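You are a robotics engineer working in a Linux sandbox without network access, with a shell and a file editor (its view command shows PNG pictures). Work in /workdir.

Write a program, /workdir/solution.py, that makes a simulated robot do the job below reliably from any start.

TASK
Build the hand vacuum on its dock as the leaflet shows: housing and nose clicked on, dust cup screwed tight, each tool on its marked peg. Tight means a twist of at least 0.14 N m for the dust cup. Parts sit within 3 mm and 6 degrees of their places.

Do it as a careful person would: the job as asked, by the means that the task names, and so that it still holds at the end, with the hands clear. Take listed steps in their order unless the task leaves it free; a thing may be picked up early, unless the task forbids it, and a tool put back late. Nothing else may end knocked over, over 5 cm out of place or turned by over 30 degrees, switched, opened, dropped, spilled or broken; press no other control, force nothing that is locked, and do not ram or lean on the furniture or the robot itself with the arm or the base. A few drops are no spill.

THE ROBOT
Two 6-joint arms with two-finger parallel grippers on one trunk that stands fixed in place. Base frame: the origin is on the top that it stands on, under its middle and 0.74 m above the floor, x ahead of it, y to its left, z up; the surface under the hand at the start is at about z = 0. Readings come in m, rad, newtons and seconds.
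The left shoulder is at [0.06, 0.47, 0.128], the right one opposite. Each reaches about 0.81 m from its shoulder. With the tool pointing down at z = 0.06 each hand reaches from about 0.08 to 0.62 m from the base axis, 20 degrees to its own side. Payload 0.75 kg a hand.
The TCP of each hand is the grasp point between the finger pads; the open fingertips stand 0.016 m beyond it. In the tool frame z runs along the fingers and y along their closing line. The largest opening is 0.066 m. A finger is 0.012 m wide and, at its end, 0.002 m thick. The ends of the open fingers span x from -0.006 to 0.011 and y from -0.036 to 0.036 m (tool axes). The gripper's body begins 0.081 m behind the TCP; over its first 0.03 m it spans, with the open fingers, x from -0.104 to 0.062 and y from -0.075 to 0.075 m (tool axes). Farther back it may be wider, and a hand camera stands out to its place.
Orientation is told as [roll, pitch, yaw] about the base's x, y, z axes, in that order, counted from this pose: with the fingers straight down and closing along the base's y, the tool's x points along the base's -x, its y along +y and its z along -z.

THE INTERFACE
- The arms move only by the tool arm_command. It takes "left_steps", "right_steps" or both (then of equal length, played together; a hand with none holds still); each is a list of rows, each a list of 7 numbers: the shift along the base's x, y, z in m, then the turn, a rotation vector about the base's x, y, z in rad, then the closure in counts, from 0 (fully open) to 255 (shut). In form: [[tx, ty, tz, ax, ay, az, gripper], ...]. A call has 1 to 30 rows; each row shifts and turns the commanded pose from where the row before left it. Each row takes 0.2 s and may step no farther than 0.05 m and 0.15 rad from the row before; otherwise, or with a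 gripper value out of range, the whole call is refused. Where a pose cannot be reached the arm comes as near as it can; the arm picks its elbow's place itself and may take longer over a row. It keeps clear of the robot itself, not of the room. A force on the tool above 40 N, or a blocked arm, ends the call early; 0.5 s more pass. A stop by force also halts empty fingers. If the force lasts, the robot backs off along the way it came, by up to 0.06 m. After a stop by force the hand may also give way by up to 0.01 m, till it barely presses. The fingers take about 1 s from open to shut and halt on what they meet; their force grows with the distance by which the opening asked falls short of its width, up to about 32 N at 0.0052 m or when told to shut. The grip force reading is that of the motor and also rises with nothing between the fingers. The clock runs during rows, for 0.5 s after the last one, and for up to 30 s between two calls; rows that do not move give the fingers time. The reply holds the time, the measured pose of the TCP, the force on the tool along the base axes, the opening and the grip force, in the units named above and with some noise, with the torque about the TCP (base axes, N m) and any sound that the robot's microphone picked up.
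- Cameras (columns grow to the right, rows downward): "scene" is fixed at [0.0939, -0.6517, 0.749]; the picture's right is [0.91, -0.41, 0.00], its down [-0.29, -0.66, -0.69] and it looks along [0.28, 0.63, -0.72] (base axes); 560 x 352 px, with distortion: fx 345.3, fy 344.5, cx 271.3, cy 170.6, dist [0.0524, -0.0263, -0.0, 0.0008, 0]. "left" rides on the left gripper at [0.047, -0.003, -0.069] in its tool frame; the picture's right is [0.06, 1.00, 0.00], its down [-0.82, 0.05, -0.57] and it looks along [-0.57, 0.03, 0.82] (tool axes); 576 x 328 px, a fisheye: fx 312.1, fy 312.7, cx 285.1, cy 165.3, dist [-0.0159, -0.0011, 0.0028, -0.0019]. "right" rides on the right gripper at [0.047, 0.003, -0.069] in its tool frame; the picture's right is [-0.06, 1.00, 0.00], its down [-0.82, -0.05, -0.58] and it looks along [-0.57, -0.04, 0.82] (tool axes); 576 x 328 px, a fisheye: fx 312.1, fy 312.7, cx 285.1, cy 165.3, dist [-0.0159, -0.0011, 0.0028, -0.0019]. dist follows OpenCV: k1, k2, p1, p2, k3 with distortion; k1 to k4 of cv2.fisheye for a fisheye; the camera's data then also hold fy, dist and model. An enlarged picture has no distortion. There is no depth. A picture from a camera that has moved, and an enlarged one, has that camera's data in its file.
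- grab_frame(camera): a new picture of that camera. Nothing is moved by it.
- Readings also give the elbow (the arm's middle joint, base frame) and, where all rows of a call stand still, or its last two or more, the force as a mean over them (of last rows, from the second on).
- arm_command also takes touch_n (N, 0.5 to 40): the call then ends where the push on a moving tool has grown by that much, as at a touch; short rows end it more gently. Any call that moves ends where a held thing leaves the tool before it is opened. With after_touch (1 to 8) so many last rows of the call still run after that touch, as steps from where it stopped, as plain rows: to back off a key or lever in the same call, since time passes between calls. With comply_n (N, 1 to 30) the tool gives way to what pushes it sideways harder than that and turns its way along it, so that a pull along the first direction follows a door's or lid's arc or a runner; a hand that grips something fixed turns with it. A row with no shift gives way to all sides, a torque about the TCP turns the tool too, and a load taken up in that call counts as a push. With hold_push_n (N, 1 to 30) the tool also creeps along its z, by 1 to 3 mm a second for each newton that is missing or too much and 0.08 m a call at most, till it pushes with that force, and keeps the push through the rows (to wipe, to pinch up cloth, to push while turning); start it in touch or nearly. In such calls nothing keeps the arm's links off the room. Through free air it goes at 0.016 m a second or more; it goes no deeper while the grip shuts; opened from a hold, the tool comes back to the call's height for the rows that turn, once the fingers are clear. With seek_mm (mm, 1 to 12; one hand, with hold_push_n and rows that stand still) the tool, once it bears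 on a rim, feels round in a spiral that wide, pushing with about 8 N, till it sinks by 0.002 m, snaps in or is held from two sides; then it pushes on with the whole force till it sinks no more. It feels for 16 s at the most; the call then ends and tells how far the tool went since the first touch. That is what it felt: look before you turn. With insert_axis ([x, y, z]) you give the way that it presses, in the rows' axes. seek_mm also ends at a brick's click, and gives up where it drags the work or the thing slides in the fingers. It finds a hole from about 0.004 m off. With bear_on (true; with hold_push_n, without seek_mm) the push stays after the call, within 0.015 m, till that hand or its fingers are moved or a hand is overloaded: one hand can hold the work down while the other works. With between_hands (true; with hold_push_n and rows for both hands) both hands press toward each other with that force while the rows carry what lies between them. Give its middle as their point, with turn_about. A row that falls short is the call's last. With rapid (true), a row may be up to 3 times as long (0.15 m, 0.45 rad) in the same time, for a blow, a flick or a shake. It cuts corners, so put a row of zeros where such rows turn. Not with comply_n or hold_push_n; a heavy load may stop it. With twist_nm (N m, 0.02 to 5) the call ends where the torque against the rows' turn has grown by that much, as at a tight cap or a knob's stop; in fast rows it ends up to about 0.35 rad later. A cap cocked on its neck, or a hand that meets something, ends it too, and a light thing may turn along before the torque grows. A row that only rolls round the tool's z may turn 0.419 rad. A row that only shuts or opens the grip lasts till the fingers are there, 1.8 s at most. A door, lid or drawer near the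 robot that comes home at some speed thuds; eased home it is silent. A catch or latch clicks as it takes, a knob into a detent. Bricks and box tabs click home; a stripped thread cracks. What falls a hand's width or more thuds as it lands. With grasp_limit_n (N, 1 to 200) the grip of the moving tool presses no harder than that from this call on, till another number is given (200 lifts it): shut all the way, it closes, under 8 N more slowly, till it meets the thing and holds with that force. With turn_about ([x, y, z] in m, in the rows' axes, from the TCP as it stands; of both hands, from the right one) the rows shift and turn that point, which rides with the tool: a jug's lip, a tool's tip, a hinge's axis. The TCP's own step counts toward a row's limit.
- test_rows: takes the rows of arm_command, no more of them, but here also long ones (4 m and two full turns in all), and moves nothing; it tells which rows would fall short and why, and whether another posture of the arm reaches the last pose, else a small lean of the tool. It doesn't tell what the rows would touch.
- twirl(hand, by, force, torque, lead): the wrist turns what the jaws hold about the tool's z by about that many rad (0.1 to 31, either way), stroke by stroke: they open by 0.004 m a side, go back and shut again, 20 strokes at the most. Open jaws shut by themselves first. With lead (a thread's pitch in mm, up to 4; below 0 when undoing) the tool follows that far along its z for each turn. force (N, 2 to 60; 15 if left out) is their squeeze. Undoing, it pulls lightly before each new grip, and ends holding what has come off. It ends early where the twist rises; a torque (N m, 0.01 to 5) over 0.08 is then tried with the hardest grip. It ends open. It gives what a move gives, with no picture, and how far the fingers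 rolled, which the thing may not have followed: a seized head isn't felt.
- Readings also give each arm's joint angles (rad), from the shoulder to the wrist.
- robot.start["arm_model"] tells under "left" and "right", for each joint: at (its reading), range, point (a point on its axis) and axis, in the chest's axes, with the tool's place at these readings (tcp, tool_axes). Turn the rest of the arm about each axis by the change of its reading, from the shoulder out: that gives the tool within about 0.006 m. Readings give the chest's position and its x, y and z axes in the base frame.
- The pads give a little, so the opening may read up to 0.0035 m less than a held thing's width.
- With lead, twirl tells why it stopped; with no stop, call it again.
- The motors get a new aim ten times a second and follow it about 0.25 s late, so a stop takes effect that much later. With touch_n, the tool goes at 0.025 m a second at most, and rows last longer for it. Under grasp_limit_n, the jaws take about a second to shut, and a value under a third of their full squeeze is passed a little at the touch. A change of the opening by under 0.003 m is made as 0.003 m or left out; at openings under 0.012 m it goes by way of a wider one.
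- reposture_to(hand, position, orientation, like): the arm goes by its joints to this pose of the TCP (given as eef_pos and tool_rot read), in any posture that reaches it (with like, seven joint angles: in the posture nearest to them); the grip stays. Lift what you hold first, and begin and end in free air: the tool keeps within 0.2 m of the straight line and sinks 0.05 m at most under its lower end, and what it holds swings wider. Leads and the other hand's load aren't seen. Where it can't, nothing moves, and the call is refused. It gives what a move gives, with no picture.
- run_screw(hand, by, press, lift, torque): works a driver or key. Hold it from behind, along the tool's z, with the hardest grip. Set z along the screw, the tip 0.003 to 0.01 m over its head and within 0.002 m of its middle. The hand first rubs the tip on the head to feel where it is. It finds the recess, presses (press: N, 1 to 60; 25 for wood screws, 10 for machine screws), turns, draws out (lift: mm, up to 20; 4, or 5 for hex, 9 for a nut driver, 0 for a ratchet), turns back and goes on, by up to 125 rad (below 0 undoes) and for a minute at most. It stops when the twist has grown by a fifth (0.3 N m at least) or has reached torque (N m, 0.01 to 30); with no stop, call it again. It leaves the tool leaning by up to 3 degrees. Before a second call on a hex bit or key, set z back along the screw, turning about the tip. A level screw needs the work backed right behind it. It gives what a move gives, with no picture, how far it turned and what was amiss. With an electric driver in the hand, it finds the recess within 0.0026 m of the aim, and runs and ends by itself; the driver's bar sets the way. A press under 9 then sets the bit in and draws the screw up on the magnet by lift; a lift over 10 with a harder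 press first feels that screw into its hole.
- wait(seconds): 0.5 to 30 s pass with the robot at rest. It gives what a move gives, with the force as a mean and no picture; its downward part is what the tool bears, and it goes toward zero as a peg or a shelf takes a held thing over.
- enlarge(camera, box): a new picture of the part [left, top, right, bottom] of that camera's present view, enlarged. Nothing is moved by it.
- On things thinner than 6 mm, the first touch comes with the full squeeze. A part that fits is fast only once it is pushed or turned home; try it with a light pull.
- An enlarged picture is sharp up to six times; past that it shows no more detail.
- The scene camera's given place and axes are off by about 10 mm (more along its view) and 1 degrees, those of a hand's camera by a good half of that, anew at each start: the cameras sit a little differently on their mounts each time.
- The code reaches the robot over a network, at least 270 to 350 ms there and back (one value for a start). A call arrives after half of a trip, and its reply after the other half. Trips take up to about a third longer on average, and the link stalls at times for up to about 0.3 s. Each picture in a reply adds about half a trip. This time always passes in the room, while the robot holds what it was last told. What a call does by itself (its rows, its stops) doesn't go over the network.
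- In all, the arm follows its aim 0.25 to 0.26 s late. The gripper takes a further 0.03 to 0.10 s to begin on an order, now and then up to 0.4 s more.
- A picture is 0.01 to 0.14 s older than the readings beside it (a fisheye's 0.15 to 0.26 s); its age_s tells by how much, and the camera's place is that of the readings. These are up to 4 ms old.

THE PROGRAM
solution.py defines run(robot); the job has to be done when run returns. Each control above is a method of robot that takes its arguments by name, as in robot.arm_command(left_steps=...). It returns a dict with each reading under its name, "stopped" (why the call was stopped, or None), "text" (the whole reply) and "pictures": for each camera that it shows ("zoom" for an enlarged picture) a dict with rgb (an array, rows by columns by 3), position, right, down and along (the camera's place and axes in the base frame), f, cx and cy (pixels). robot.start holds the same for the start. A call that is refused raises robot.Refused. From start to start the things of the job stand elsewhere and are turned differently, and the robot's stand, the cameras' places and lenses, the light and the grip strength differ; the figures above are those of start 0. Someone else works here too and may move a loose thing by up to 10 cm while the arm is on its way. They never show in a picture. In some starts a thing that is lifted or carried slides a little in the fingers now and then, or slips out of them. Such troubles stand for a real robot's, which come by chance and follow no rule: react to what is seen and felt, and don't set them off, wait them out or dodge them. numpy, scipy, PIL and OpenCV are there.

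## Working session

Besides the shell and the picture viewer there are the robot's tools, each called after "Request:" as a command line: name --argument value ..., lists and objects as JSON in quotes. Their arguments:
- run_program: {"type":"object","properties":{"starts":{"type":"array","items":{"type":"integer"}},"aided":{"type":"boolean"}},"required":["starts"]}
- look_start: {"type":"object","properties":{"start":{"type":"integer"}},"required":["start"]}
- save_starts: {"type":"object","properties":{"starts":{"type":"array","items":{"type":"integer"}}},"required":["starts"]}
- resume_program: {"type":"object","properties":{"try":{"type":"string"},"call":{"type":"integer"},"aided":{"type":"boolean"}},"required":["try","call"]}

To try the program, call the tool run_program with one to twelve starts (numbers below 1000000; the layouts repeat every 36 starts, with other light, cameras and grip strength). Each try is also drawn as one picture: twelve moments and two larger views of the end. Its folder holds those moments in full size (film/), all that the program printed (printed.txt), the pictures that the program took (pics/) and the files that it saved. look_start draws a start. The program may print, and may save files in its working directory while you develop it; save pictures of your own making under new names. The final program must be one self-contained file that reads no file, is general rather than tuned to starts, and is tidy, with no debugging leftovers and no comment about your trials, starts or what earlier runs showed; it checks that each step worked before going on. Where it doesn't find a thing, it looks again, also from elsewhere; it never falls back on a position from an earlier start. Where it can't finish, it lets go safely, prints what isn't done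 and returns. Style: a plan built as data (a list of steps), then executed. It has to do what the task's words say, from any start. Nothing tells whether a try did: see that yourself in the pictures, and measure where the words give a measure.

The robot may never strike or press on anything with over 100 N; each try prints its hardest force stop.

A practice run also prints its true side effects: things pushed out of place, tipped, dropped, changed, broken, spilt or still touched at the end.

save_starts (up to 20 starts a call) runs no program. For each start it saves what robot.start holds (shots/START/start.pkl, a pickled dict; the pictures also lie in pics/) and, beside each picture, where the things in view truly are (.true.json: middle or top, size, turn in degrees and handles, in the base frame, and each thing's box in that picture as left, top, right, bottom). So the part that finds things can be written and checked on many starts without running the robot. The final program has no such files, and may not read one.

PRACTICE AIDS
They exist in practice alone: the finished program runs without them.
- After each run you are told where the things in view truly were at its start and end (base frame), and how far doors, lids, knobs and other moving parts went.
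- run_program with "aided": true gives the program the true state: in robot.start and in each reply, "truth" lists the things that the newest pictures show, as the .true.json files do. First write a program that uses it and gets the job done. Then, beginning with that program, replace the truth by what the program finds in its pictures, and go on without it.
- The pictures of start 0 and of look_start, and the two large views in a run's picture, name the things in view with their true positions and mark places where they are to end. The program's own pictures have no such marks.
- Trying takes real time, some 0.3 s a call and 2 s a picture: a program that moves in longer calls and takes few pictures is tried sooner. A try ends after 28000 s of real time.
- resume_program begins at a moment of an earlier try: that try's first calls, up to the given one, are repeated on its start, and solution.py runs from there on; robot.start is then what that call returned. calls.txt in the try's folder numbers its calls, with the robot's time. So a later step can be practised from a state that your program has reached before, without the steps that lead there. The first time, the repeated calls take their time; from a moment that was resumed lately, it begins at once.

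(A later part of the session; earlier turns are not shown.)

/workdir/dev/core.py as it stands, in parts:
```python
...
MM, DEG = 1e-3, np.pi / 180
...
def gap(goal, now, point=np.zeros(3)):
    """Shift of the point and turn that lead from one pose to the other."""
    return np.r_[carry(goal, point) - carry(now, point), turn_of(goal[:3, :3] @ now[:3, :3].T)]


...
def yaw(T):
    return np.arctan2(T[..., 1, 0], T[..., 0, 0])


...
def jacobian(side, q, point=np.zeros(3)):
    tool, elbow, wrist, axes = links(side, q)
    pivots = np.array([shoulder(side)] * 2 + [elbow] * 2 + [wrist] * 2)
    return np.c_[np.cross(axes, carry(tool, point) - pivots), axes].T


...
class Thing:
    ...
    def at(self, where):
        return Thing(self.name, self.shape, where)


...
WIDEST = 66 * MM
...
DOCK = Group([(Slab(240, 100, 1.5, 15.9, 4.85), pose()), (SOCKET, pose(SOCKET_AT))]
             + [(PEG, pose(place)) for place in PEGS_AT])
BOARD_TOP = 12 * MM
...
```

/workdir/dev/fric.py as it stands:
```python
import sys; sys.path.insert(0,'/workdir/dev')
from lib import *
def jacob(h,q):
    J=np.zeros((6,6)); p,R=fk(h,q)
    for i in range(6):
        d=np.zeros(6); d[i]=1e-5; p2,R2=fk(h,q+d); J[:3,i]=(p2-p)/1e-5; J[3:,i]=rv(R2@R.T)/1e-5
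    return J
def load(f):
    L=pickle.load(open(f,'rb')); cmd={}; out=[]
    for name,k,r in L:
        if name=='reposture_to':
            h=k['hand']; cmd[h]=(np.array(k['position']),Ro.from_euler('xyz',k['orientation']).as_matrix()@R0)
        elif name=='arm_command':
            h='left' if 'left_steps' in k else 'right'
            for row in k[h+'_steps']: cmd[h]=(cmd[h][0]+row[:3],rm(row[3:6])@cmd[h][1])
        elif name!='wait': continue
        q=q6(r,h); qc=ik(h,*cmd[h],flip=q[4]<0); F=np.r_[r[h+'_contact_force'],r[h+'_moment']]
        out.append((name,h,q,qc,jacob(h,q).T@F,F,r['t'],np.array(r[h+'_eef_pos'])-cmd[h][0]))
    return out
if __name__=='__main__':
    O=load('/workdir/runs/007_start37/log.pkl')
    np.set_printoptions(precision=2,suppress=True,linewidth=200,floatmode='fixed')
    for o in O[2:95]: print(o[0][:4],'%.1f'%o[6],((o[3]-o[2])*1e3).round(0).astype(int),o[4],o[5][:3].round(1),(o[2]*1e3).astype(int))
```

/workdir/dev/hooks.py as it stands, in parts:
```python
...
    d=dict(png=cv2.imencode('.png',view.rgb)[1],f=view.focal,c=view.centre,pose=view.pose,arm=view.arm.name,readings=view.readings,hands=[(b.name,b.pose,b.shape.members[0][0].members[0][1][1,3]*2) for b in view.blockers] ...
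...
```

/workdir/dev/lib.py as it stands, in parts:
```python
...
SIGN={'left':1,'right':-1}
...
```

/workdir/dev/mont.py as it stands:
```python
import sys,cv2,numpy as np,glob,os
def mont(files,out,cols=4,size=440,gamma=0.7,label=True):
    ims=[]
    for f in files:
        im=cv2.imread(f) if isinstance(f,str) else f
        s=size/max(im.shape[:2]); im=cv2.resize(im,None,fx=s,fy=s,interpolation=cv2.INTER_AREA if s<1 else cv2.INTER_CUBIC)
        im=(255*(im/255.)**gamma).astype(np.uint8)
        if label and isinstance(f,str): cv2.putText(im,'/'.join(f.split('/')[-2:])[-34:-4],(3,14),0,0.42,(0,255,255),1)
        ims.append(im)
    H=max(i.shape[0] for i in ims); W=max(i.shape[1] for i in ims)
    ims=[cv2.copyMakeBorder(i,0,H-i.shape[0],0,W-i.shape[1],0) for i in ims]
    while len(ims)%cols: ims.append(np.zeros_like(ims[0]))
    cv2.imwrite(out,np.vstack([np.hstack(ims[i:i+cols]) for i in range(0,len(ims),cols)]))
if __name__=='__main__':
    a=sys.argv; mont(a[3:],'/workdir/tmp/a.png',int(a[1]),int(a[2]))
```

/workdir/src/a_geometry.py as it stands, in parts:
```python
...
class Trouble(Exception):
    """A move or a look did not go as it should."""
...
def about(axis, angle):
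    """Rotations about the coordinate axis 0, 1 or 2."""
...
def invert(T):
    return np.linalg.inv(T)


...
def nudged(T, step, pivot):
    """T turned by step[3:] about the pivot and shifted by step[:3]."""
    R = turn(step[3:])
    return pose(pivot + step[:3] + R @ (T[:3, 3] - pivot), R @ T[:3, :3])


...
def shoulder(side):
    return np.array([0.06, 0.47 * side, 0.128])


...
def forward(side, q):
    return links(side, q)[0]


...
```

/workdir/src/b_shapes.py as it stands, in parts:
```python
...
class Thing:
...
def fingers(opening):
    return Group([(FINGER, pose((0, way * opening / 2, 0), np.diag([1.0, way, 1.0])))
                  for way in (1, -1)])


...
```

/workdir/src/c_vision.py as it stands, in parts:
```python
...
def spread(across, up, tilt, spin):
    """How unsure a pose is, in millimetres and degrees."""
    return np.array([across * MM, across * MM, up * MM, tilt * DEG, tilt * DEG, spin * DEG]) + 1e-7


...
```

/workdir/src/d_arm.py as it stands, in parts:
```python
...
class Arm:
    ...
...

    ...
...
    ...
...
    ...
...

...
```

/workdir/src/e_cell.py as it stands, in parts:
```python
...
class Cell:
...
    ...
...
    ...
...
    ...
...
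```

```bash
        for item, own, pivot in zip([*things, *views], step.reshape(-1, 6), pivots):
            item.pose = nudged(item.pose, own, pivot)
        for key, (rows, offsets, strengths, weights) in blocks.items():
            met = strengths * np.exp(-0.5 * ((offsets - rows @ step) / 0.9) ** 2)
            scores[key] = met @ weights / (weights.sum() + 5)
    return scores


def locate(view, thing, unsure, others=()):
    """Finds a thing near where it is thought to be; returns how well its edges are met."""
    prior = thing.pose
    search(view, thing, unsure, others)
    return fit([view], [thing], [unsure], others, priors=[prior])[0, 0]
E
cat > src/d_arm.py <<'E'


# ---------------------------------------------------------------- an arm

STIFFNESS = np.array([100.0, 228, 187, 102, 131, 33])  # N m per rad
FRICTION = np.array([4.3, 10, 8, 1.2, 1.3, 5]) * 1e-3  # rad that a joint trails its aim
LEVERS = np.array([0.55, 0.55, 0.45, 0.25, 0.25, 0.12])  # m that the hand sweeps per rad
TOOL_DOWN = np.diag([-1.0, 1, -1])
FRAME = np.array([576, 328])


class Arm:
    def __init__(self, cell, name):
        self.cell, self.name, self.side = cell, name, 1 if name == 'left' else -1
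        picture = cell.robot.start['pictures'][name]
        self.lens = {key: picture[key] for key in ('f', 'cx', 'cy')}
        axes = turn(turn_of(np.c_[picture['right'], picture['down'], picture['along']]))
        self.offsets = np.zeros(6)
        self.mount = self.given_mount = invert(self.pose) @ pose(picture['position'], axes)
        self.aim, self.aim_known = self.readings, False
        self.way, self.trim = np.zeros(6), np.zeros(6)
        self.closure, self.load, self.grasp = 0, None, None

    @property
    def readings(self):
        return np.delete(self.cell.state[self.name + '_joint angles'], 2)

    @property
    def joints(self):
        return self.readings + self.offsets

    @property
    def pose(self):
        return forward(self.side, self.joints)

    @property
    def opening(self):
        return self.cell.state[self.name + '_grip_width']

    @property
    def wrench(self):
        state = self.cell.state
        return np.r_[state.get(self.name + '_mean force', state[self.name + '_contact_force']),
                     state[self.name + '_moment']]

    @property
    def other(self):
        return next(arm for arm in self.cell.arms if arm is not self)

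    def outline(self):
        shape = Group([(fingers(self.opening), pose()), (PALM, pose())])
        return Thing(self.name, shape, self.pose)

    def balls(self, q, opening, cargo=np.zeros((0, 3))):
        """Centres and radii of balls that cover the fingers, the cargo and the arm."""
        tool, elbow, wrist, _ = links(self.side, q)
        finger = FINGER_POINTS * MM + (0, opening / 2, 0)
        hand = np.vstack([finger, finger * (1, -1, 1), cargo, PALM_BALLS[:, :3]])
        part = np.linspace(0.2, 1, 5)[:, None]
        limbs = [a[..., None, :] + part * (b - a)[..., None, :]
                 for a, b in ((wrist, elbow), (elbow, shoulder(self.side)))]
        radii = np.r_[np.zeros(len(hand) - len(PALM_BALLS)), PALM_BALLS[:, 3], [0.042] * 10]
        return np.concatenate([carry(tool, hand)] + limbs, -2), radii

    def sag(self, q):
        """How far each joint's aim must lead to bear the arm's weight."""
        return -jacobian(self.side, q)[2] * np.array([0, -0.034, -0.029, -0.05, -0.04, 0])

    def aim_for(self, q):
        return q - self.offsets + self.sag(q) + self.way * FRICTION + self.trim

    def send(self, aims, hold=2, **options):
        """Leads the motors through these joint angles."""
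        rows = []
        for aim in aims:
            step = gap(forward(self.side, aim), forward(self.side, self.aim))
            count = int(max(norm(step[:3]) / 0.049, norm(step[3:]) / 0.149)) + 1
            rows += [[*(step / count).tolist(), self.closure]] * count
            self.aim = aim
        rows += [[0, 0, 0, 0, 0, 0, self.closure]] * hold
        for first in range(0, len(rows), 30):
            steps = {self.name + '_steps': rows[first:first + 30]}
            stopped = self.cell.call('arm_command', **steps, **options)['stopped']
            if stopped:
                self.aim, self.aim_known = self.readings, False
                self.way = np.zeros(6)
                raise Trouble(f'the {self.name} arm was stopped: {stopped}')

    def follow(self, route, speed=0.2, hold=2):
        """Moves smoothly through joint angles, at up to this many metres a second."""
        route = np.vstack([self.joints, route])
        lengths = np.r_[0, np.cumsum(np.maximum(abs(np.diff(route, axis=0)) @ LEVERS * 0.6, (
            abs(np.diff(route, axis=0)) * np.maximum(LEVERS, 0.3)).max(1)) + 1e-9)]
        count = int(lengths[-1] / (0.2 * speed) + 1.5)
        pace = np.minimum(np.minimum(np.arange(count) + 1, np.arange(count, 0, -1)), 2)
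        marks = np.cumsum(pace) / pace.sum() * lengths[-1]
        if lengths[-1] > 0.06:
            self.trim = np.zeros(6)
        aims, last = [], route[0]
        for mark in marks:
            q = np.array([np.interp(mark, lengths, column) for column in route.T])
            moves = abs(q - last) > 1e-3
            self.way, last = np.where(moves, np.sign(q - last), self.way), np.where(moves, q, last)
            aims.append(self.aim_for(q))
        self.send(aims, hold)

    def line(self, goal, start=None):
        """Joint angles along the straight way to a pose."""
        start = self.pose if start is None else start
        step = gap(goal, start)
        count = int(max(norm(step[:3]) / 0.01, norm(step[3:]) / 0.06)) + 1
        return inverse(self.side, np.array([nudged(start, step * k / count, start[:3, 3])
                                            for k in range(1, count + 1)]))

    def slide(self, goal, speed=0.08, hold=2):
        route = self.line(goal)
        if not reachable(route).all():
            raise Trouble(f'the {self.name} arm does not reach')
        self.follow(route, speed, hold)

    def settle(self, goal, point=np.zeros(3), within=(0.4, 1.0, 0.7), rounds=4):
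        """Brings a point of the tool onto its goal, within (mm across, mm up, degrees).

        The big joints stick, so the wrist makes up for what little they are off.
        """
        weights = 1 / spread(*within, 2 * within[2])
        for _ in range(rounds):
            q = self.joints
            error = gap(goal, forward(self.side, q), point) * weights
            log('     settle', (error / weights * np.repeat([1e3, 1 / DEG], 3)).round(1))  #DEV
            if abs(error).max() < 1:
                break
            slopes = jacobian(self.side, q, point) * weights[:, None]
            free = abs(np.linalg.solve(slopes, error)) > (2.5e-3, 2.5e-3, 2.5e-3, 0, 0, 8e-3)
            step = np.zeros(6)
            step[free] = np.linalg.lstsq(slopes[:, free], error, rcond=None)[0]
            moves = abs(step) > 0.7e-3
            onward = moves & (np.sign(step) == self.way)
            self.way = np.where(moves, np.sign(step), self.way)
            aim = np.where(onward, self.aim + step, self.aim_for(q + step))
            self.trim += np.where(onward, aim - self.aim_for(q + step), 0)
            self.send([np.where(moves, aim, self.aim)])

    def reset_aim(self):
        """Tells the robot the whole commanded pose, which rows only shift. Needs free air."""
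        aim = self.aim_for(self.joints)
        T = forward(self.side, aim)
        angles = Rotation.from_matrix(T[:3, :3] @ TOOL_DOWN).as_euler('xyz')
        try:
            self.cell.call('reposture_to', hand=self.name, position=T[:3, 3].tolist(),
                           orientation=angles.tolist(), like=np.insert(aim, 2, 0).tolist())
            self.aim, self.aim_known = aim, True
        except self.cell.robot.Refused:
            self.aim_known = False

    def jaws(self, opening, force=200):
        self.closure = int(np.clip((WIDEST - opening) / WIDEST * 255, 0, 255))
        self.send([], hold=1, grasp_limit_n=force)

    def picture(self, point=None, half=None):
        """An enlarged picture that spans so far round a point, or the middle of the view."""
        middle, size = np.array([self.lens['cx'], FRAME[1] / 2]), FRAME[1] / 2
        if point is not None:
            v = local(self.pose @ self.mount, point)
            angle = np.arctan2(norm(v[:2]), v[2])
            size = np.clip(self.lens['f'] * np.arctan2(half, norm(v)), 30, 190)
            middle = (self.lens['cx'], self.lens['cy']) + self.lens['f'] * angle * unit(v[:2])
        halves = np.minimum(size, FRAME / 2)
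        middle = np.clip(middle, halves, FRAME - halves)
        box = np.r_[middle - halves, middle + halves].tolist()
        return View(self.cell.call('enlarge', camera=self.name, box=box)['pictures']['zoom'], self)
E
cat > src/e_cell.py <<'E'


# ---------------------------------------------------------------- the room and ways through it

ARM_FOOT = Turned([(0, 0), (115, 0), (115, 30), (80, 75), (70, 170), (0, 170)])
UNKNOWN = [Hull(grid((50, 800), (-350, 350), (0, 120))), Hull(grid((180, 800), (-650, 650), (0, 120))),
           Hull(grid((490, 800), (-330, 330), (0, 120)).tolist()
                + grid((570, 800), (-330, 330), (290,)).tolist())]


class Cell:
    """Both arms and all that is known to stand round them."""

    def __init__(self, robot):
        self.robot, self.state = robot, robot.start
        self.arms = [Arm(self, name) for name in ('left', 'right')]
        self.things = {f'unknown {k}': Thing('unknown', shape, pose()) for k, shape in enumerate(UNKNOWN)}
        self.feet = [Thing('foot', ARM_FOOT, pose((x, y, 0))) for x, y in
                     ((0.06, 0.47), (0.06, -0.47), (-0.05, 0))]

    def call(self, control, **arguments):
        reply = getattr(self.robot, control)(**arguments)
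        self.state = reply if 'left_joint angles' in reply else self.state
        dev.call(self, control, arguments, reply)  #DEV
        for arm in self.arms:
            if arm.load:
                arm.load.pose = arm.pose @ invert(arm.grasp)
        return reply

    def clearance(self, arm, q, opening=None, cargo=None, ignore=(), extra=(), alone=False):
        """Least distance of the arm, and of the cargo points in its tool frame, from all else."""
        opening = arm.opening if opening is None else opening
        if cargo is None:
            cargo = carry(invert(arm.grasp), arm.load.shape.corners) if arm.load else np.zeros((0, 3))
        centres, radii = arm.balls(q, opening, cargo)
        forearm, camera = centres[:, -10:-7], centres[:, -15, None]
        least = norm(forearm - camera).min(1) - 0.06
        if not alone:
            others, sizes = arm.other.balls(arm.other.joints, arm.other.opening)
            others, sizes = others[::-1][:-1], np.maximum(sizes[::-1][:-1], 0.008)
            near = norm(centres - others.mean(0)) < norm(others - others.mean(0)).max() + 0.12
            room = np.ones(near.shape)
            room[near] = (cdist(centres[near], others) - sizes).min(1, initial=1)
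            least = np.minimum(least, (room - radii).min(1) - 0.01)
        centres, radii = centres[:, :-3], radii[:-3]
        least = np.minimum(least, (centres[..., 2] - radii).min(1))
        low, high = centres.min(1), centres.max(1)
        for thing in (*self.things.values(), *self.feet, *extra):
            if thing is arm.load or thing in ignore:
                continue
            corners = carry(thing.pose, thing.shape.corners)
            near = ((low < corners.max(0) + 0.07) & (high > corners.min(0) - 0.07)).all(1)
            if near.any():
                room = thing.shape.distance(local(thing.pose, centres[near])) - radii
                least[near] = np.minimum(least[near], room.min(1))
        return np.minimum(least, 0.03)

    def route(self, arm, goal, margin=0.018):
        """A short way of straight legs in joint space that keeps clear, or None."""
        ends = [arm.joints, goal]
        room = self.clearance(arm, np.array(ends)) - 1.5 * MM
        nodes, exits = list(ends), [[0], [1]]
        for end, own in zip(ends, exits):
            T = forward(arm.side, end)
            inward = unit((shoulder(arm.side) - T[:3, 3]) * (1, 1, 0))
            for up, back, home in grid((0, 0.05, 0.11, 0.18), (0, 0.07), (0, 0.09))[1:]:
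                q = inverse(arm.side, shifted(T, up * UP - back * T[:3, 2] + home * inward))
                if reachable(q):
                    own.append(len(nodes))
                    nodes.append(q)
        middles = [[]]
        for waist, lift in grid(np.linspace(ends[0][0], goal[0], 3), (-0.9, -0.4)):
            middles.append([len(nodes)])
            nodes.append(np.r_[waist, lift, 1.1 - lift, (ends[0][3:] + goal[3:]) / 2])
        nodes = np.array(nodes)
        lengths = cdist(nodes * LEVERS, nodes * LEVERS)
        ways = [list(dict.fromkeys([0, a, *middle, b, 1]))
                for a, middle, b in itertools.product(exits[0], middles, exits[1])]
        ways.sort(key=lambda way: lengths[way[:-1], way[1:]].sum() + 0.02 * len(way))
        tips = [forward(arm.side, end)[:3, 3] for end in ends]
        clear = {}

        def is_clear(leg):
            if leg not in clear:
                q = np.linspace(*nodes[list(leg)], int(lengths[leg] / 0.014) + 2)
                away = cdist(forward(arm.side, q)[:, :3, 3], tips)
                wanted = np.minimum(margin, (room + 0.15 * np.maximum(away - 0.01, 0)).min(1))
                clear[leg] = (self.clearance(arm, q) >= wanted).all()
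            return clear[leg]

        for way in ways:
            legs = sorted(zip(way, way[1:]), key=lambda leg: (leg not in clear, lengths[leg]))
            if all(map(is_clear, legs)):
                return nodes[way[1:]]
            if len(clear) > 150:
                break
        return None

    def travel(self, arm, goal, speed=None):
        way = self.route(arm, goal)
        if way is None and not self.is_parked(arm.other) and not arm.other.load:
            self.park(arm.other)
            way = self.route(arm, goal)
        if way is None:
            way = self.route(arm, goal, margin=0.006)
        if way is None:
            raise Trouble(f'no free way for the {arm.name} arm')
        arm.follow(way, speed or (0.16 if arm.load else 0.22))
        if not arm.aim_known and not arm.load and self.clearance(arm, arm.joints[None]) > 0.025:
            arm.reset_aim()

    @staticmethod
    def parking(arm):
        return inverse(arm.side, pose((0.27, 0.42 * arm.side, 0.3), pointing(-0.3 * arm.side, 0.2)))

    def is_parked(self, arm):
        return abs(arm.joints - self.parking(arm)).max() < 0.1

    def park(self, arm):
        if not self.is_parked(arm):
            way = self.route(arm, self.parking(arm))
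            if way is None:
                way = self.route(arm, self.parking(arm), margin=0.0)
            if way is None:
                raise Trouble(f'the {arm.name} arm has no free way out')
            arm.follow(way, 0.22, hold=0)

    def viewpoints(self, arm, point, distances, elevations, rolls=(0,), alone=False):
        """Free postures whose camera looks at the point, as joints and (heading, elevation, distance)."""
        ahead = np.arctan2(*(point - shoulder(arm.side))[1::-1])
        choices = grid(ahead + np.arange(-5, 6) * 0.3, elevations, distances, rolls)
        heading, elevation, distance, roll = choices.T
        sight = pointing(heading, np.pi / 2 - elevation)
        axes = sight @ about(2, roll) @ about(1, 25 * DEG)
        q = inverse(arm.side, pose(point - distance[:, None] * sight[..., 2] - axes @ arm.mount[:3, 3], axes))
        choices, q = choices[reachable(q)], q[reachable(q)]
        free = self.clearance(arm, q, alone=alone) > 0.02 if len(q) else []
        return q[free], choices[free]
E
cat > dev/hooks.py <<'E'
"""development hooks (stripped from the final program)"""
import os; os.environ['OPENBLAS_NUM_THREADS']='1'
import pickle,time,cv2,numpy as np
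np.set_printoptions(precision=4,suppress=True,linewidth=200)
class Dev:
    n=0; t=0; k=0; truth=None; file=None; calls=[]; echo=False; cell=None
    def call(s,cell,control,arguments,reply):
        s.n+=1; s.t=reply.get('t',s.t); s.cell=cell
        if reply.get('truth'): s.truth={t['name']:t for t in reply['truth']}
        txt=reply.get('text','')
        if reply.get('stopped') or any(w in txt for w in('sound','click','thud','crack')): log('  !!',control,reply.get('stopped'),[l for l in txt.split('\n') if any(w in l for w in('sound','click','thud','crack'))])
        s.reply=reply
    def start(s): return int(os.getcwd().split('start')[-1].split('_')[0])
dev=Dev()
def log(*a):
    if dev.echo: print(*a); return
    if dev.file is None: dev.file=open('log.txt','w')
    print('%4d %5.0f %4.0f'%(dev.n,dev.t,time.process_time()),*a,file=dev.file,flush=True)
def overlay(view,things,others=()):
    im=(255*(view.rgb[...,::-1]/255.)**0.7).astype(np.uint8).copy()
    for t in things:
        for u in view.trace(t,[*things,*others],spacing=8)[1]: cv2.circle(im,tuple(np.round(u*8).astype(int)),8,(0,0,255),-1,16,3)
    return im
def keep(tag,view,things=(),others=(),**more):
    if dev.echo: return
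    dev.k+=1; name='v%03d_%s'%(dev.k,tag.replace(' ','_'))
    cell=view.arm.cell
    d=dict(png=cv2.imencode('.png',view.rgb)[1],f=view.focal,c=view.centre,pose=view.pose,arm=view.arm.name,readings=view.readings,hands=[(b.name,b.pose,b.shape.members[0][0].members[0][1][1,3]*2) for b in view.blockers],
           things={t.name:t.pose for t in things},world={k:t.pose for k,t in cell.things.items()},truth=dev.truth,**more)
    pickle.dump(d,open(name+'.pkl','wb')); cv2.imwrite(name+'.jpg',overlay(view,list(things),others)); log('    kept',name)
E
cat > dev/build.py <<'E'
"""python3 dev/build.py [final | dev/exp_x.py]  -> solution.py (and dev/core.py for offline use)"""
import sys,glob,re
src=''.join(open(f).read() for f in sorted(glob.glob('/workdir/src/*.py')))
arg=sys.argv[1] if len(sys.argv)>1 else ''
devsrc="import os,sys; os.environ['OPENBLAS_NUM_THREADS']='1'; sys.path.insert(0,'/workdir/dev')\n"+src
open('/workdir/dev/core.py','w').write(devsrc)
if arg=='final': out=''.join(l for l in src.splitlines(True) if not l.rstrip().endswith('#DEV'))
elif arg=='core': sys.exit()
else: out=devsrc+(open(arg).read() if arg else '')
open('/workdir/solution.py','w').write(out); compile(out,'solution.py','exec'); print(len(out.splitlines()),'lines')
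E
python3 dev/build.py core; cd dev; python3 - <<'E'
import time; t=time.time()
from core import *; import lib,pickle
print(time.time()-t)
q=np.array([.9,.3,1.2,.4,1.3,-.7])
for h,s in lib.SIGN.items():
    p,R=lib.fk(h,q); T=forward(s,q); print(abs(T-pose(p,R)).max(),inverse(s,T)-q)
    J=jacobian(s,q); print(abs(J-np.array([gap(forward(s,q+1e-6*e),T)/1e-6 for e in np.eye(6)]).T).max())
class Rb: start=pickle.load(open('/workdir/shots/0/start.pkl','rb'))
c=Cell(Rb); a=c.arms[0]; print(a.mount,a.sag(a.joints),a.joints)
t=time.time(); print(c.route(a,c.parking(a)),time.time()-t)
t=time.time(); q,ch=c.viewpoints(a,np.array([.42,.02,.02]),(.3,.36,.42),(.8,1,1.2,1.4)); print(len(q),time.time()-t); print(ch[-10:])
E
```

```text
1.0826749801635742
1.1102230246251565e-16 [ 0.  0. -0.  0.  0.  0.]
2.2355758833025874e-07
1.1102230246251565e-16 [ 0.  0. -0.  0.  0.  0.]
2.2355758833025874e-07
[[ 0.0628 -0.8168 -0.5735  0.0476]
 [ 0.998   0.0504  0.0374 -0.0018]
 [-0.0017 -0.5747  0.8184 -0.0683]
 [ 0.      0.      0.      1.    ]] [-0.     -0.0124 -0.0083  0.      0.0001  0.    ] [0.86  0.056 1.26  0.003 1.843 0.859]
[[ 0.2188 -0.5721  1.8615  0.0162  1.6528 -0.0782]] 0.03392934799194336
33 0.014564752578735352
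[[-0.5961  0.8     0.36    0.    ]
 [-0.5961  0.8     0.42    0.    ]
 [-0.5961  1.      0.3     0.    ]
 [-0.5961  1.      0.36    0.    ]
 [-0.5961  1.      0.42    0.    ]
 [-0.2961  0.8     0.36    0.    ]
 [-0.2961  0.8     0.42    0.    ]
 [-0.2961  1.      0.42    0.    ]
 [ 0.0039  0.8     0.36    0.    ]
 [ 0.0039  0.8     0.42    0.    ]]
```

```bash
cd /workdir/dev; python3 - <<'E'
from fric import *
import core
D=[]
for st in(37,48,55,56):
    O=load(f'../runs/007_start{st}/log.pkl')
    for h in SIGN:
        Q=[o for o in O if o[1]==h]
        for i in range(2,len(Q)):
            if Q[i][0]=='wait': q=Q[i][2]; D.append((Q[i][3]-q,q-Q[i-2][2],[-core.jacobian(SIGN[h],q,np.array([0,0,z]))[2] for z in(-0.2,0)],-core.jacobian(SIGN[h],q,np.array([-1.,0,-0.2]))[2]+core.jacobian(SIGN[h],q,np.array([0.,0,-0.2]))[2]))
E,dq,G,X=map(np.array,zip(*D))
for j in range(1,6):
    k=abs(dq[:,j])>0.01
    for nm,A in (('W',np.c_[G[:,0,j]]),('p',np.c_[G[:,1,j]]),('mid',np.c_[G[:,:,j].mean(1)]),('W,hand,x',np.c_[G[:,0,j],G[:,1,j]-G[:,0,j],X[:,j]])):
        A=np.c_[np.sign(dq[:,j]),A][k]; x=np.linalg.lstsq(A,E[k,j]*1e3,rcond=None)[0]; print(j,nm,x.round(1),(A@x-E[k,j]*1e3).std().round(2))
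E
```

```text
1 W [  9.7 -43.6] 2.92
1 p [  8.9 -40. ] 3.42
1 mid [  9.3 -41.8] 3.1
1 W,hand,x [ 10.  -45.7   9.5   0.9] 2.88
2 W [  7.6 -28.7] 3.29
2 p [  8.  -25.4] 3.29
2 mid [  7.9 -27. ] 3.27
2 W,hand,x [  7.8 -27.  -12.5  -0.1] 3.27
3 W [3.5 0. ] 3.83
3 p [  1.3 -60.8] 2.65
3 mid [   1.3 -121.6] 2.65
3 W,hand,x [  1.4   0.  -55.6  -1. ] 2.59
4 W [ 1.8 -0. ] 3.3
4 p [  1.4 -34.5] 3.18
4 mid [  1.4 -68.9] 3.18
4 W,hand,x [  1.5  -0.  -28.6  -0.6] 3.17
5 W [ 5. -0.] 3.06
5 p [ 5. -0.] 3.06
5 mid [ 5. -0.] 3.06
5 W,hand,x [ 5.   0.  -0.   0.8] 3.05
```

```bash
cd /workdir; sed -i 's/np.array(\[0, -0.034, -0.029, -0.05, -0.04, 0\])/np.array([0, -0.04, -0.025, -0.058, -0.035, 0])/' src/d_arm.py
cat > src/f_calibration.py <<'E'


# ---------------------------------------------------------------- calibration

def mount_from_fingers(cell, arm):
    """Where the camera sits on the hand, from a picture of the fingers."""
    for attempt in range(4):
        arm.jaws((46 + 4 * attempt) * MM)
        view = arm.picture()
        view.blockers = []
        tries = [Thing('fingers', fingers(arm.opening), arm.pose) for _ in range(4)]
        scores = [locate(view, thing, spread(6, 6, 0.8, 0.8)) for thing in tries]
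        log('fingers', arm.name, np.round(scores, 2))  #DEV
        keep('fingers', view, [tries[np.argmax(scores)]], opening=arm.opening)  #DEV
        if max(scores) > 0.5:
            arm.jaws(WIDEST)
            return invert(tries[np.argmax(scores)].pose) @ view.pose
        arm.follow([arm.joints + (0.1, 0, 0, 0, 0, 0.3)])
    raise Trouble(f'the {arm.name} camera does not see its fingers')


class Calibration:
    """Joint offsets and camera mounts of both arms, from many sights of the dock."""

    def __init__(self, cell):
        self.cell, self.sights = cell, []
        self.by_fingers = [mount_from_fingers(cell, arm) for arm in cell.arms]
        for arm, mount in zip(cell.arms, self.by_fingers):
            arm.mount = mount

    def add(self, view, dock):
        self.sights.append((view.arm, view.readings, invert(view.pose) @ dock.pose))
        arms, start = self.cell.arms, dock.pose

        def unpack(x):
            mounts = [nudged(arm.given_mount, step, arm.given_mount[:3, 3])
                      for arm, step in zip(arms, x[12:24].reshape(2, 6))]
            place = pose((*(start[:2, 3] + x[24:26]), BOARD_TOP), about(2, yaw(start) + x[26]))
            return x[:12].reshape(2, 6), mounts, place

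        def misfit(x):
            offsets, mounts, place = unpack(x)
            terms = [offsets.ravel() / np.tile([0.8, 0.5, 0.5, 2, 1.5, 1.5], 2) / DEG,
                     x[12:24] / np.tile(spread(6, 6, 0.6, 0.6), 2)]
            terms += [gap(invert(seen), invert(mount)) / spread(0.5, 0.6, 0.4, 0.4)
                      for seen, mount in zip(self.by_fingers, mounts)]
            for arm, readings, seen in self.sights:
                k = arms.index(arm)
                error = gap(forward(arm.side, readings + offsets[k]) @ mounts[k] @ seen, place)
                terms.append(error / spread(0.6, 0.7, 0.2, 0.15))
            return np.concatenate(terms)

        solution = least_squares(misfit, np.zeros(27), loss='soft_l1', f_scale=2.5, x_scale=0.01,
                                 max_nfev=12, ftol=1e-3)
        offsets, mounts, dock.pose = unpack(solution.x)
        for arm, own, mount in zip(arms, offsets, mounts):
            arm.offsets, arm.mount = own, mount
        log('  calib', np.degrees(offsets).round(1).tolist(), dock.pose[:2, 3], np.degrees(yaw(dock.pose)).round(1), 'worst', abs(solution.fun[24:]).max().round(1))  #DEV

    def look_round(self, arm, dock, wanted=5):
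        """Looks at the dock from postures that differ as much as they can."""
        q, _ = self.cell.viewpoints(arm, dock.centre, (0.27, 0.32, 0.38), np.arange(0.5, 1.5, 0.15),
                                    rolls=(-0.9, 0, 0.9), alone=True)
        weights, taken = np.array([3, 2, 2, 1, 1.5, 0.5]), [arm.joints]
        for _ in range(wanted + 4):
            sights = sum(sight[0] is arm for sight in self.sights)
            if sights >= wanted:
                return
            taken.append(q[np.argmax(cdist(q * weights, taken * weights).min(1))])
            try:
                self.cell.travel(arm, taken[-1])
            except Trouble:
                continue
            view = arm.picture(dock.centre, 0.17 if sights < 2 else 0.14)
            unsure = (spread(14, 10, 2.5, 2.5), spread(5, 5, 1.5, 1.5), spread(2.5, 2.5, 0.6, 0.6))
            tries = [dock.at(dock.pose) for _ in range(4 if sights < 2 else 2)]
            scores = [locate(view, thing, unsure[min(sights, 2)]) for thing in tries]
            log('dock', arm.name, np.round(scores, 2), (gap(tries[np.argmax(scores)].pose, dock.pose) * np.repeat([1e3, 1 / DEG], 3)).round(1))  #DEV
            keep('dock', view, [tries[np.argmax(scores)]])  #DEV
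            if max(scores) > 0.3:
                self.add(view, tries[np.argmax(scores)])
        if sights < 3:
            raise Trouble(f'the {arm.name} camera sees too little of the dock')
E
cat > dev/exp_survey.py <<'E'

def sweep(cell, arm, spots):
    views = []
    for x, y in spots:
        point = np.array([x, y * arm.side, 0.02])
        q, choices = cell.viewpoints(arm, point, (0.34, 0.38, 0.42), np.arange(0.7, 1.45, 0.1), alone=True)
        ahead = np.arctan2(*(point - shoulder(arm.side))[1::-1])
        cost = abs(choices[:, 1] - 1.15) + 3 * abs(choices[:, 2] - 0.34) + 0.3 * abs(choices[:, 0] - ahead)
        cell.travel(arm, q[np.argmin(cost)])
        views.append(arm.picture())
    return views

def run(robot):
    cell = Cell(robot); T = {t['name']: t for t in robot.start['truth']}
    for arm in cell.arms:
        arm.reset_aim(); cell.park(arm)
    cal = Calibration(cell)
    views = []; dock = None
    for arm in cell.arms:
        views += sweep(cell, arm, [(0.62, 0.4), (0.42, 0.42), (0.2, 0.36), (0.2, 0.1), (0.38, 0.2), (0.56, 0.17), (0.38, 0.0)])
        T.update(dev.truth or {}); t = T['charging dock']
        for v in views[-7:]: keep('raw', v)
        dock = dock or Thing('dock', DOCK, pose((*t['centre'][:2], BOARD_TOP), about(2, t['yaw'] * DEG)))
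        cal.look_round(arm, dock)
        cell.park(arm)
    pickle.dump(dict(offsets=[a.offsets for a in cell.arms], mounts=[a.mount for a in cell.arms], dock=dock.pose, truth=T), open('cal.pkl', 'wb'))
    print(dock.pose[:2, 3], yaw(dock.pose) / DEG)
import pickle
E
python3 dev/build.py dev/exp_survey.py
```

```text
969 lines
```

Request:
run_program --starts '[37,0]' --aided true

```text
start 37: the program ran to its end; ended at 180 s after 65 calls; force stops 0; side effects: none; picture: runs/009_start37/film.png
truly, at the start (base frame, m): charging dock middle [0.315, -0.03, 0.029], turned -90.0 degrees; battery handle middle [0.219, 0.001, 0.047], turned -165.0 degrees; fan motor middle [0.234, 0.211, 0.032], turned -166.0 degrees; foam filter middle [0.449, 0.08, 0.023], turned 28.0 degrees; pleated filter middle [0.373, 0.324, 0.03], turned -74.0 degrees; mesh shroud middle [0.244, -0.409, 0.038], turned -70.0 degrees; slot nozzle middle [0.43, -0.197, 0.055], turned 100.0 degrees; dusting brush middle [0.462, -0.361, 0.038], turned 21.0 degrees; wide nozzle middle [0.393, -0.418, 0.041], turned -30.0 degrees; motor housing middle [0.445, 0.34, 0.037], turned 14.0 degrees; dust cup middle [0.212, -0.275, 0.037], turned 173.0 degrees; nose cone middle [0.305, -0.31, 0.03], turned 55.0 degrees; hand vacuum board middle [0.335, -0.03, 0.006], turned -90.0 degrees; hand vacuum leaflet middle [0.615, 0.017, 0.133], turned -90.0 degrees
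truly, at the end (base frame, m): charging dock middle [0.315, -0.03, 0.029], turned -90.0 degrees; battery handle middle [0.219, 0.001, 0.047], turned -165.0 degrees; fan motor middle [0.234, 0.211, 0.032], turned -166.0 degrees; foam filter middle [0.449, 0.08, 0.023], turned 28.0 degrees; pleated filter middle [0.373, 0.324, 0.03], turned -74.0 degrees; mesh shroud middle [0.244, -0.409, 0.038], turned -70.0 degrees; slot nozzle middle [0.43, -0.197, 0.055], turned 100.0 degrees; dusting brush middle [0.462, -0.361, 0.038], turned 21.0 degrees; wide nozzle middle [0.393, -0.418, 0.041], turned -30.0 degrees; motor housing middle [0.445, 0.34, 0.037], turned 14.0 degrees; dust cup middle [0.212, -0.275, 0.037], turned 173.0 degrees; nose cone middle [0.305, -0.31, 0.03], turned 55.0 degrees
[ 0.315 -0.03 ] -90.0

start 0: the program ran to its end; ended at 170 s after 64 calls; force stops 0; side effects: none; picture: runs/009_start0/film.png
truly, at the start (base frame, m): charging dock middle [0.374, -0.01, 0.029], turned 107.0 degrees; battery handle middle [0.205, 0.148, 0.047], turned -112.0 degrees; fan motor middle [0.245, 0.273, 0.032], turned -54.0 degrees; foam filter middle [0.413, 0.167, 0.023], turned -151.0 degrees; pleated filter middle [0.339, 0.391, 0.015], turned -177.0 degrees; mesh shroud middle [0.234, -0.055, 0.038], turned 13.0 degrees; slot nozzle middle [0.465, -0.173, 0.055], turned -172.0 degrees; dusting brush middle [0.479, -0.287, 0.038], turned 177.0 degrees; wide nozzle middle [0.448, -0.362, 0.041], turned 59.0 degrees; motor housing middle [0.424, 0.263, 0.037], turned -27.0 degrees; dust cup middle [0.256, -0.392, 0.037], turned 170.0 degrees; nose cone middle [0.291, -0.306, 0.03], turned 12.0 degrees; hand vacuum board middle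 [0.335, -0.03, 0.006], turned -90.0 degrees; hand vacuum leaflet middle [0.611, -0.027, 0.133], turned -90.0 degrees
truly, at the end (base frame, m): charging dock middle [0.374, -0.01, 0.029], turned 107.0 degrees; battery handle middle [0.205, 0.148, 0.047], turned -112.0 degrees; fan motor middle [0.245, 0.273, 0.032], turned -54.0 degrees; foam filter middle [0.413, 0.167, 0.023], turned -151.0 degrees; pleated filter middle [0.339, 0.391, 0.015], turned -177.0 degrees; mesh shroud middle [0.234, -0.055, 0.038], turned 13.0 degrees; slot nozzle middle [0.465, -0.173, 0.055], turned -172.0 degrees; dusting brush middle [0.479, -0.287, 0.038], turned 177.0 degrees; wide nozzle middle [0.448, -0.362, 0.041], turned 59.0 degrees; motor housing middle [0.424, 0.263, 0.037], turned -27.0 degrees; dust cup middle [0.256, -0.392, 0.037], turned 170.0 degrees; nose cone middle [0.291, -0.306, 0.03], turned 12.0 degrees
[ 0.374 -0.01 ] 107.0
```

```bash
cd /workdir
grep -v kept runs/009_start37/log.txt; tail -1 runs/009_start0/log.txt; python3 dev/mont.py 5 360 runs/009_start0/v*raw.jpg runs/009_start0/v001* runs/009_start0/v01[0-4]_dock.jpg
```

```text
   6    13    1 fingers left [0.73 0.73 0.73 0.73]
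   9    16    1 fingers right [0.72 0.72 0.72 0.72]
  27    57    3 dock left [0.47 0.47 0.47 0.47] [  6.   13.  -10.6   0.8   0.7   1.3]
  27    57    3   calib [[-0.0, -0.3, -0.3, -0.8, 0.0, -0.2], [0.0, 0.0, 0.0, -0.0, 0.0, 0.0]] [ 0.3229 -0.0238] -89.3 worst 0.5
  30    68    4 dock left [0.55 0.55 0.55 0.55] [ 5.3  0.8  5.8 -0.5  0.2  0.6]
  30    68    4   calib [[0.0, 0.1, -0.4, -1.4, -0.2, 0.2], [0.0, 0.0, -0.0, 0.0, 0.0, -0.0]] [ 0.323  -0.0267] -89.4 worst 1.4
  33    80    4 dock left [0.41 0.41] [ 6.7  5.7  0.9  0.1 -0.5  0.8]
  33    80    5   calib [[-0.0, -0.1, -0.2, -1.2, -0.3, -0.1], [-0.0, 0.0, 0.0, 0.0, 0.0, 0.0]] [ 0.3218 -0.0267] -89.6 worst 1.9
  35    88    5 dock left [0.58 0.58] [ 7.7  4.4 -0.5  0.2 -0.2  0.7]
  35    88    5   calib [[-0.0, 0.0, -0.3, -1.2, -0.4, -0.1], [0.0, -0.0, 0.0, 0.0, -0.0, 0.0]] [ 0.3223 -0.027 ] -89.5 worst 2.1
  37    95    6 dock left [0.58 0.58] [ 6.4  1.9  0.3 -0.   0.2  0.9]
  37    95    6   calib [[0.0, 0.1, -0.4, -1.2, -0.4, -0.2], [-0.0, -0.0, -0.0, -0.0, -0.0, 0.0]] [ 0.3222 -0.0275] -89.5 worst 2.1
  55   140    7 dock right [0.54 0.54 0.54 0.54] [ 7.1  7.3 18.1  3.2  0.6 -2. ]
  55   140    8   calib [[0.9, 0.1, -0.4, -1.2, -0.4, -0.2], [0.5, 0.4, -0.0, -2.3, 1.0, -0.7]] [ 0.3147 -0.0315] -90.3 worst 2.1
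  58   150    8 dock right [0.53 0.53 0.53 0.53] [-3.7 -4.3 -6.4 -0.8  0.1  0.1]
  58   150    9   calib [[0.9, 0.1, -0.4, -1.2, -0.4, -0.1], [0.7, 0.2, -0.2, -2.8, 1.4, -0.1]] [ 0.314  -0.0321] -90.4 worst 2.0
  60   156    9 dock right [0.44 0.45] [-2.  -1.6 -0.3  0.  -0.1 -0.2]
  60   156   10   calib [[0.9, 0.1, -0.4, -1.2, -0.4, -0.1], [0.6, 0.2, -0.2, -2.8, 1.4, -0.1]] [ 0.3143 -0.032 ] -90.3 worst 2.0
  62   165   10 dock right [0.58 0.58] [-0.8 -1.6  1.3  0.3  0.2 -0.4]
  62   165   11   calib [[0.9, 0.1, -0.4, -1.2, -0.4, -0.1], [0.6, 0.2, -0.2, -2.8, 1.4, -0.1]] [ 0.3143 -0.0318] -90.4 worst 2.0
  64   173   11 dock right [0.57 0.57] [-0.9 -2.5  0.2  0.   0.2 -0.3]
  64   173   12   calib [[0.9, 0.1, -0.4, -1.2, -0.4, -0.1], [0.6, 0.2, -0.3, -2.8, 1.4, -0.1]] [ 0.3144 -0.0319] -90.3 worst 2.0
  63   164   12   calib [[1.2, 0.3, -0.3, -2.6, -0.7, 2.6], [0.1, 0.3, 0.1, -2.2, 0.7, 0.3]] [ 0.3743 -0.0126] 106.7 worst 2.2Traceback (most recent call last):
  File "/workdir/dev/mont.py", line 15, in <module>
    a=sys.argv; mont(a[3:],'/workdir/tmp/a.png',int(a[1]),int(a[2]))
                ~~~~^^^^^^^^^^^^^^^^^^^^^^^^^^^^^^^^^^^^^^^^^^^^^^^^
  File "/workdir/dev/mont.py", line 6, in mont
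    s=size/max(im.shape[:2]); im=cv2.resize(im,None,fx=s,fy=s,interpolation=cv2.INTER_AREA if s<1 else cv2.INTER_CUBIC)
               ^^^^^^^^
AttributeError: 'NoneType' object has no attribute 'shape'
```

View /workdir/tmp/a.png

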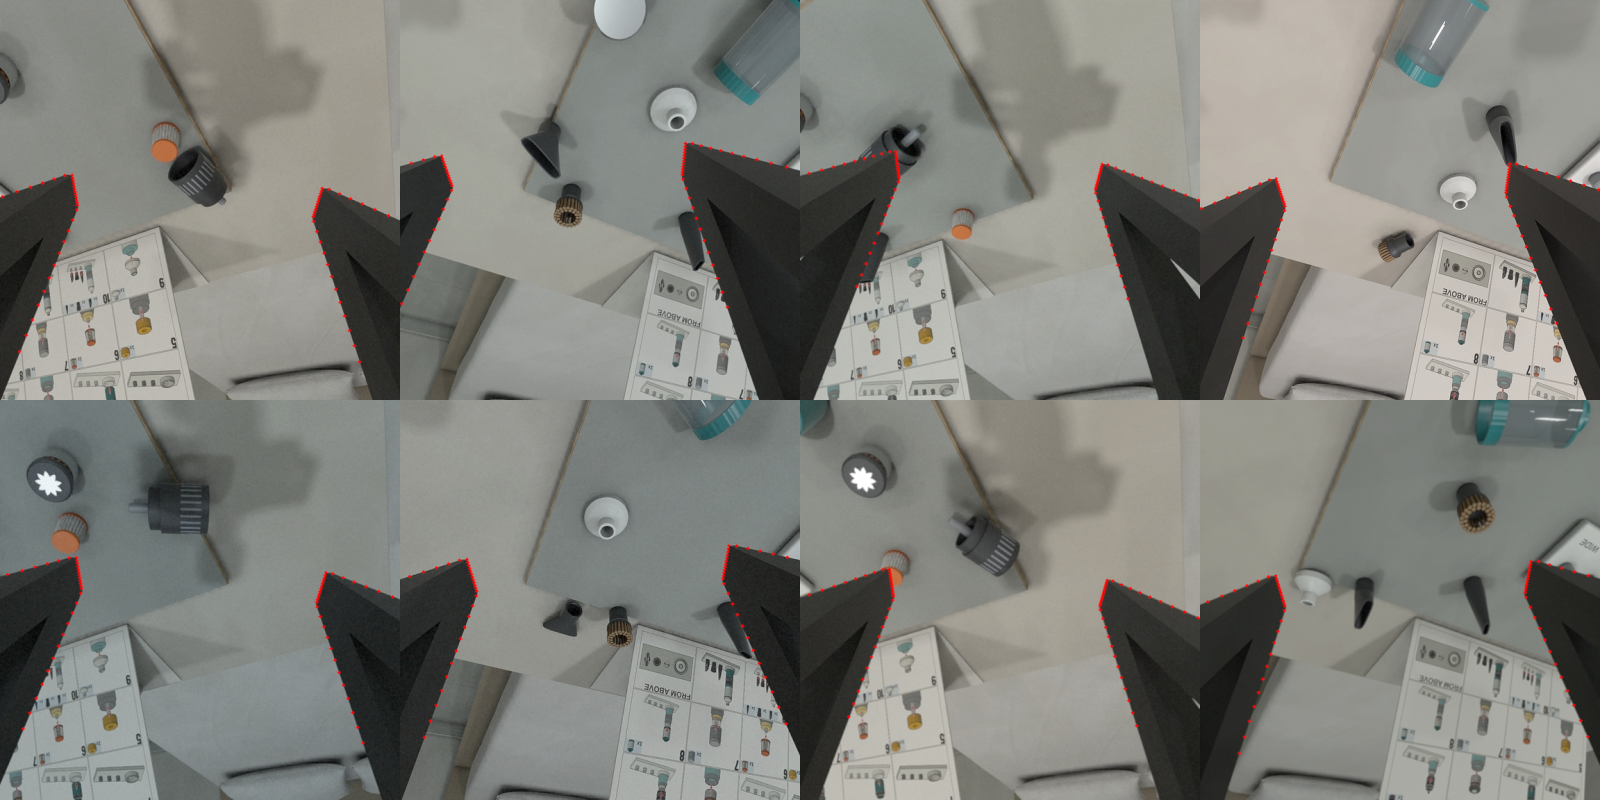

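```bash
cd /workdir; python3 dev/mont.py 5 360 runs/009_start0/v*raw.jpg runs/009_start0/v001*.jpg runs/009_start0/v01[0-4]_dock.jpg
```

```text
(no output)
```

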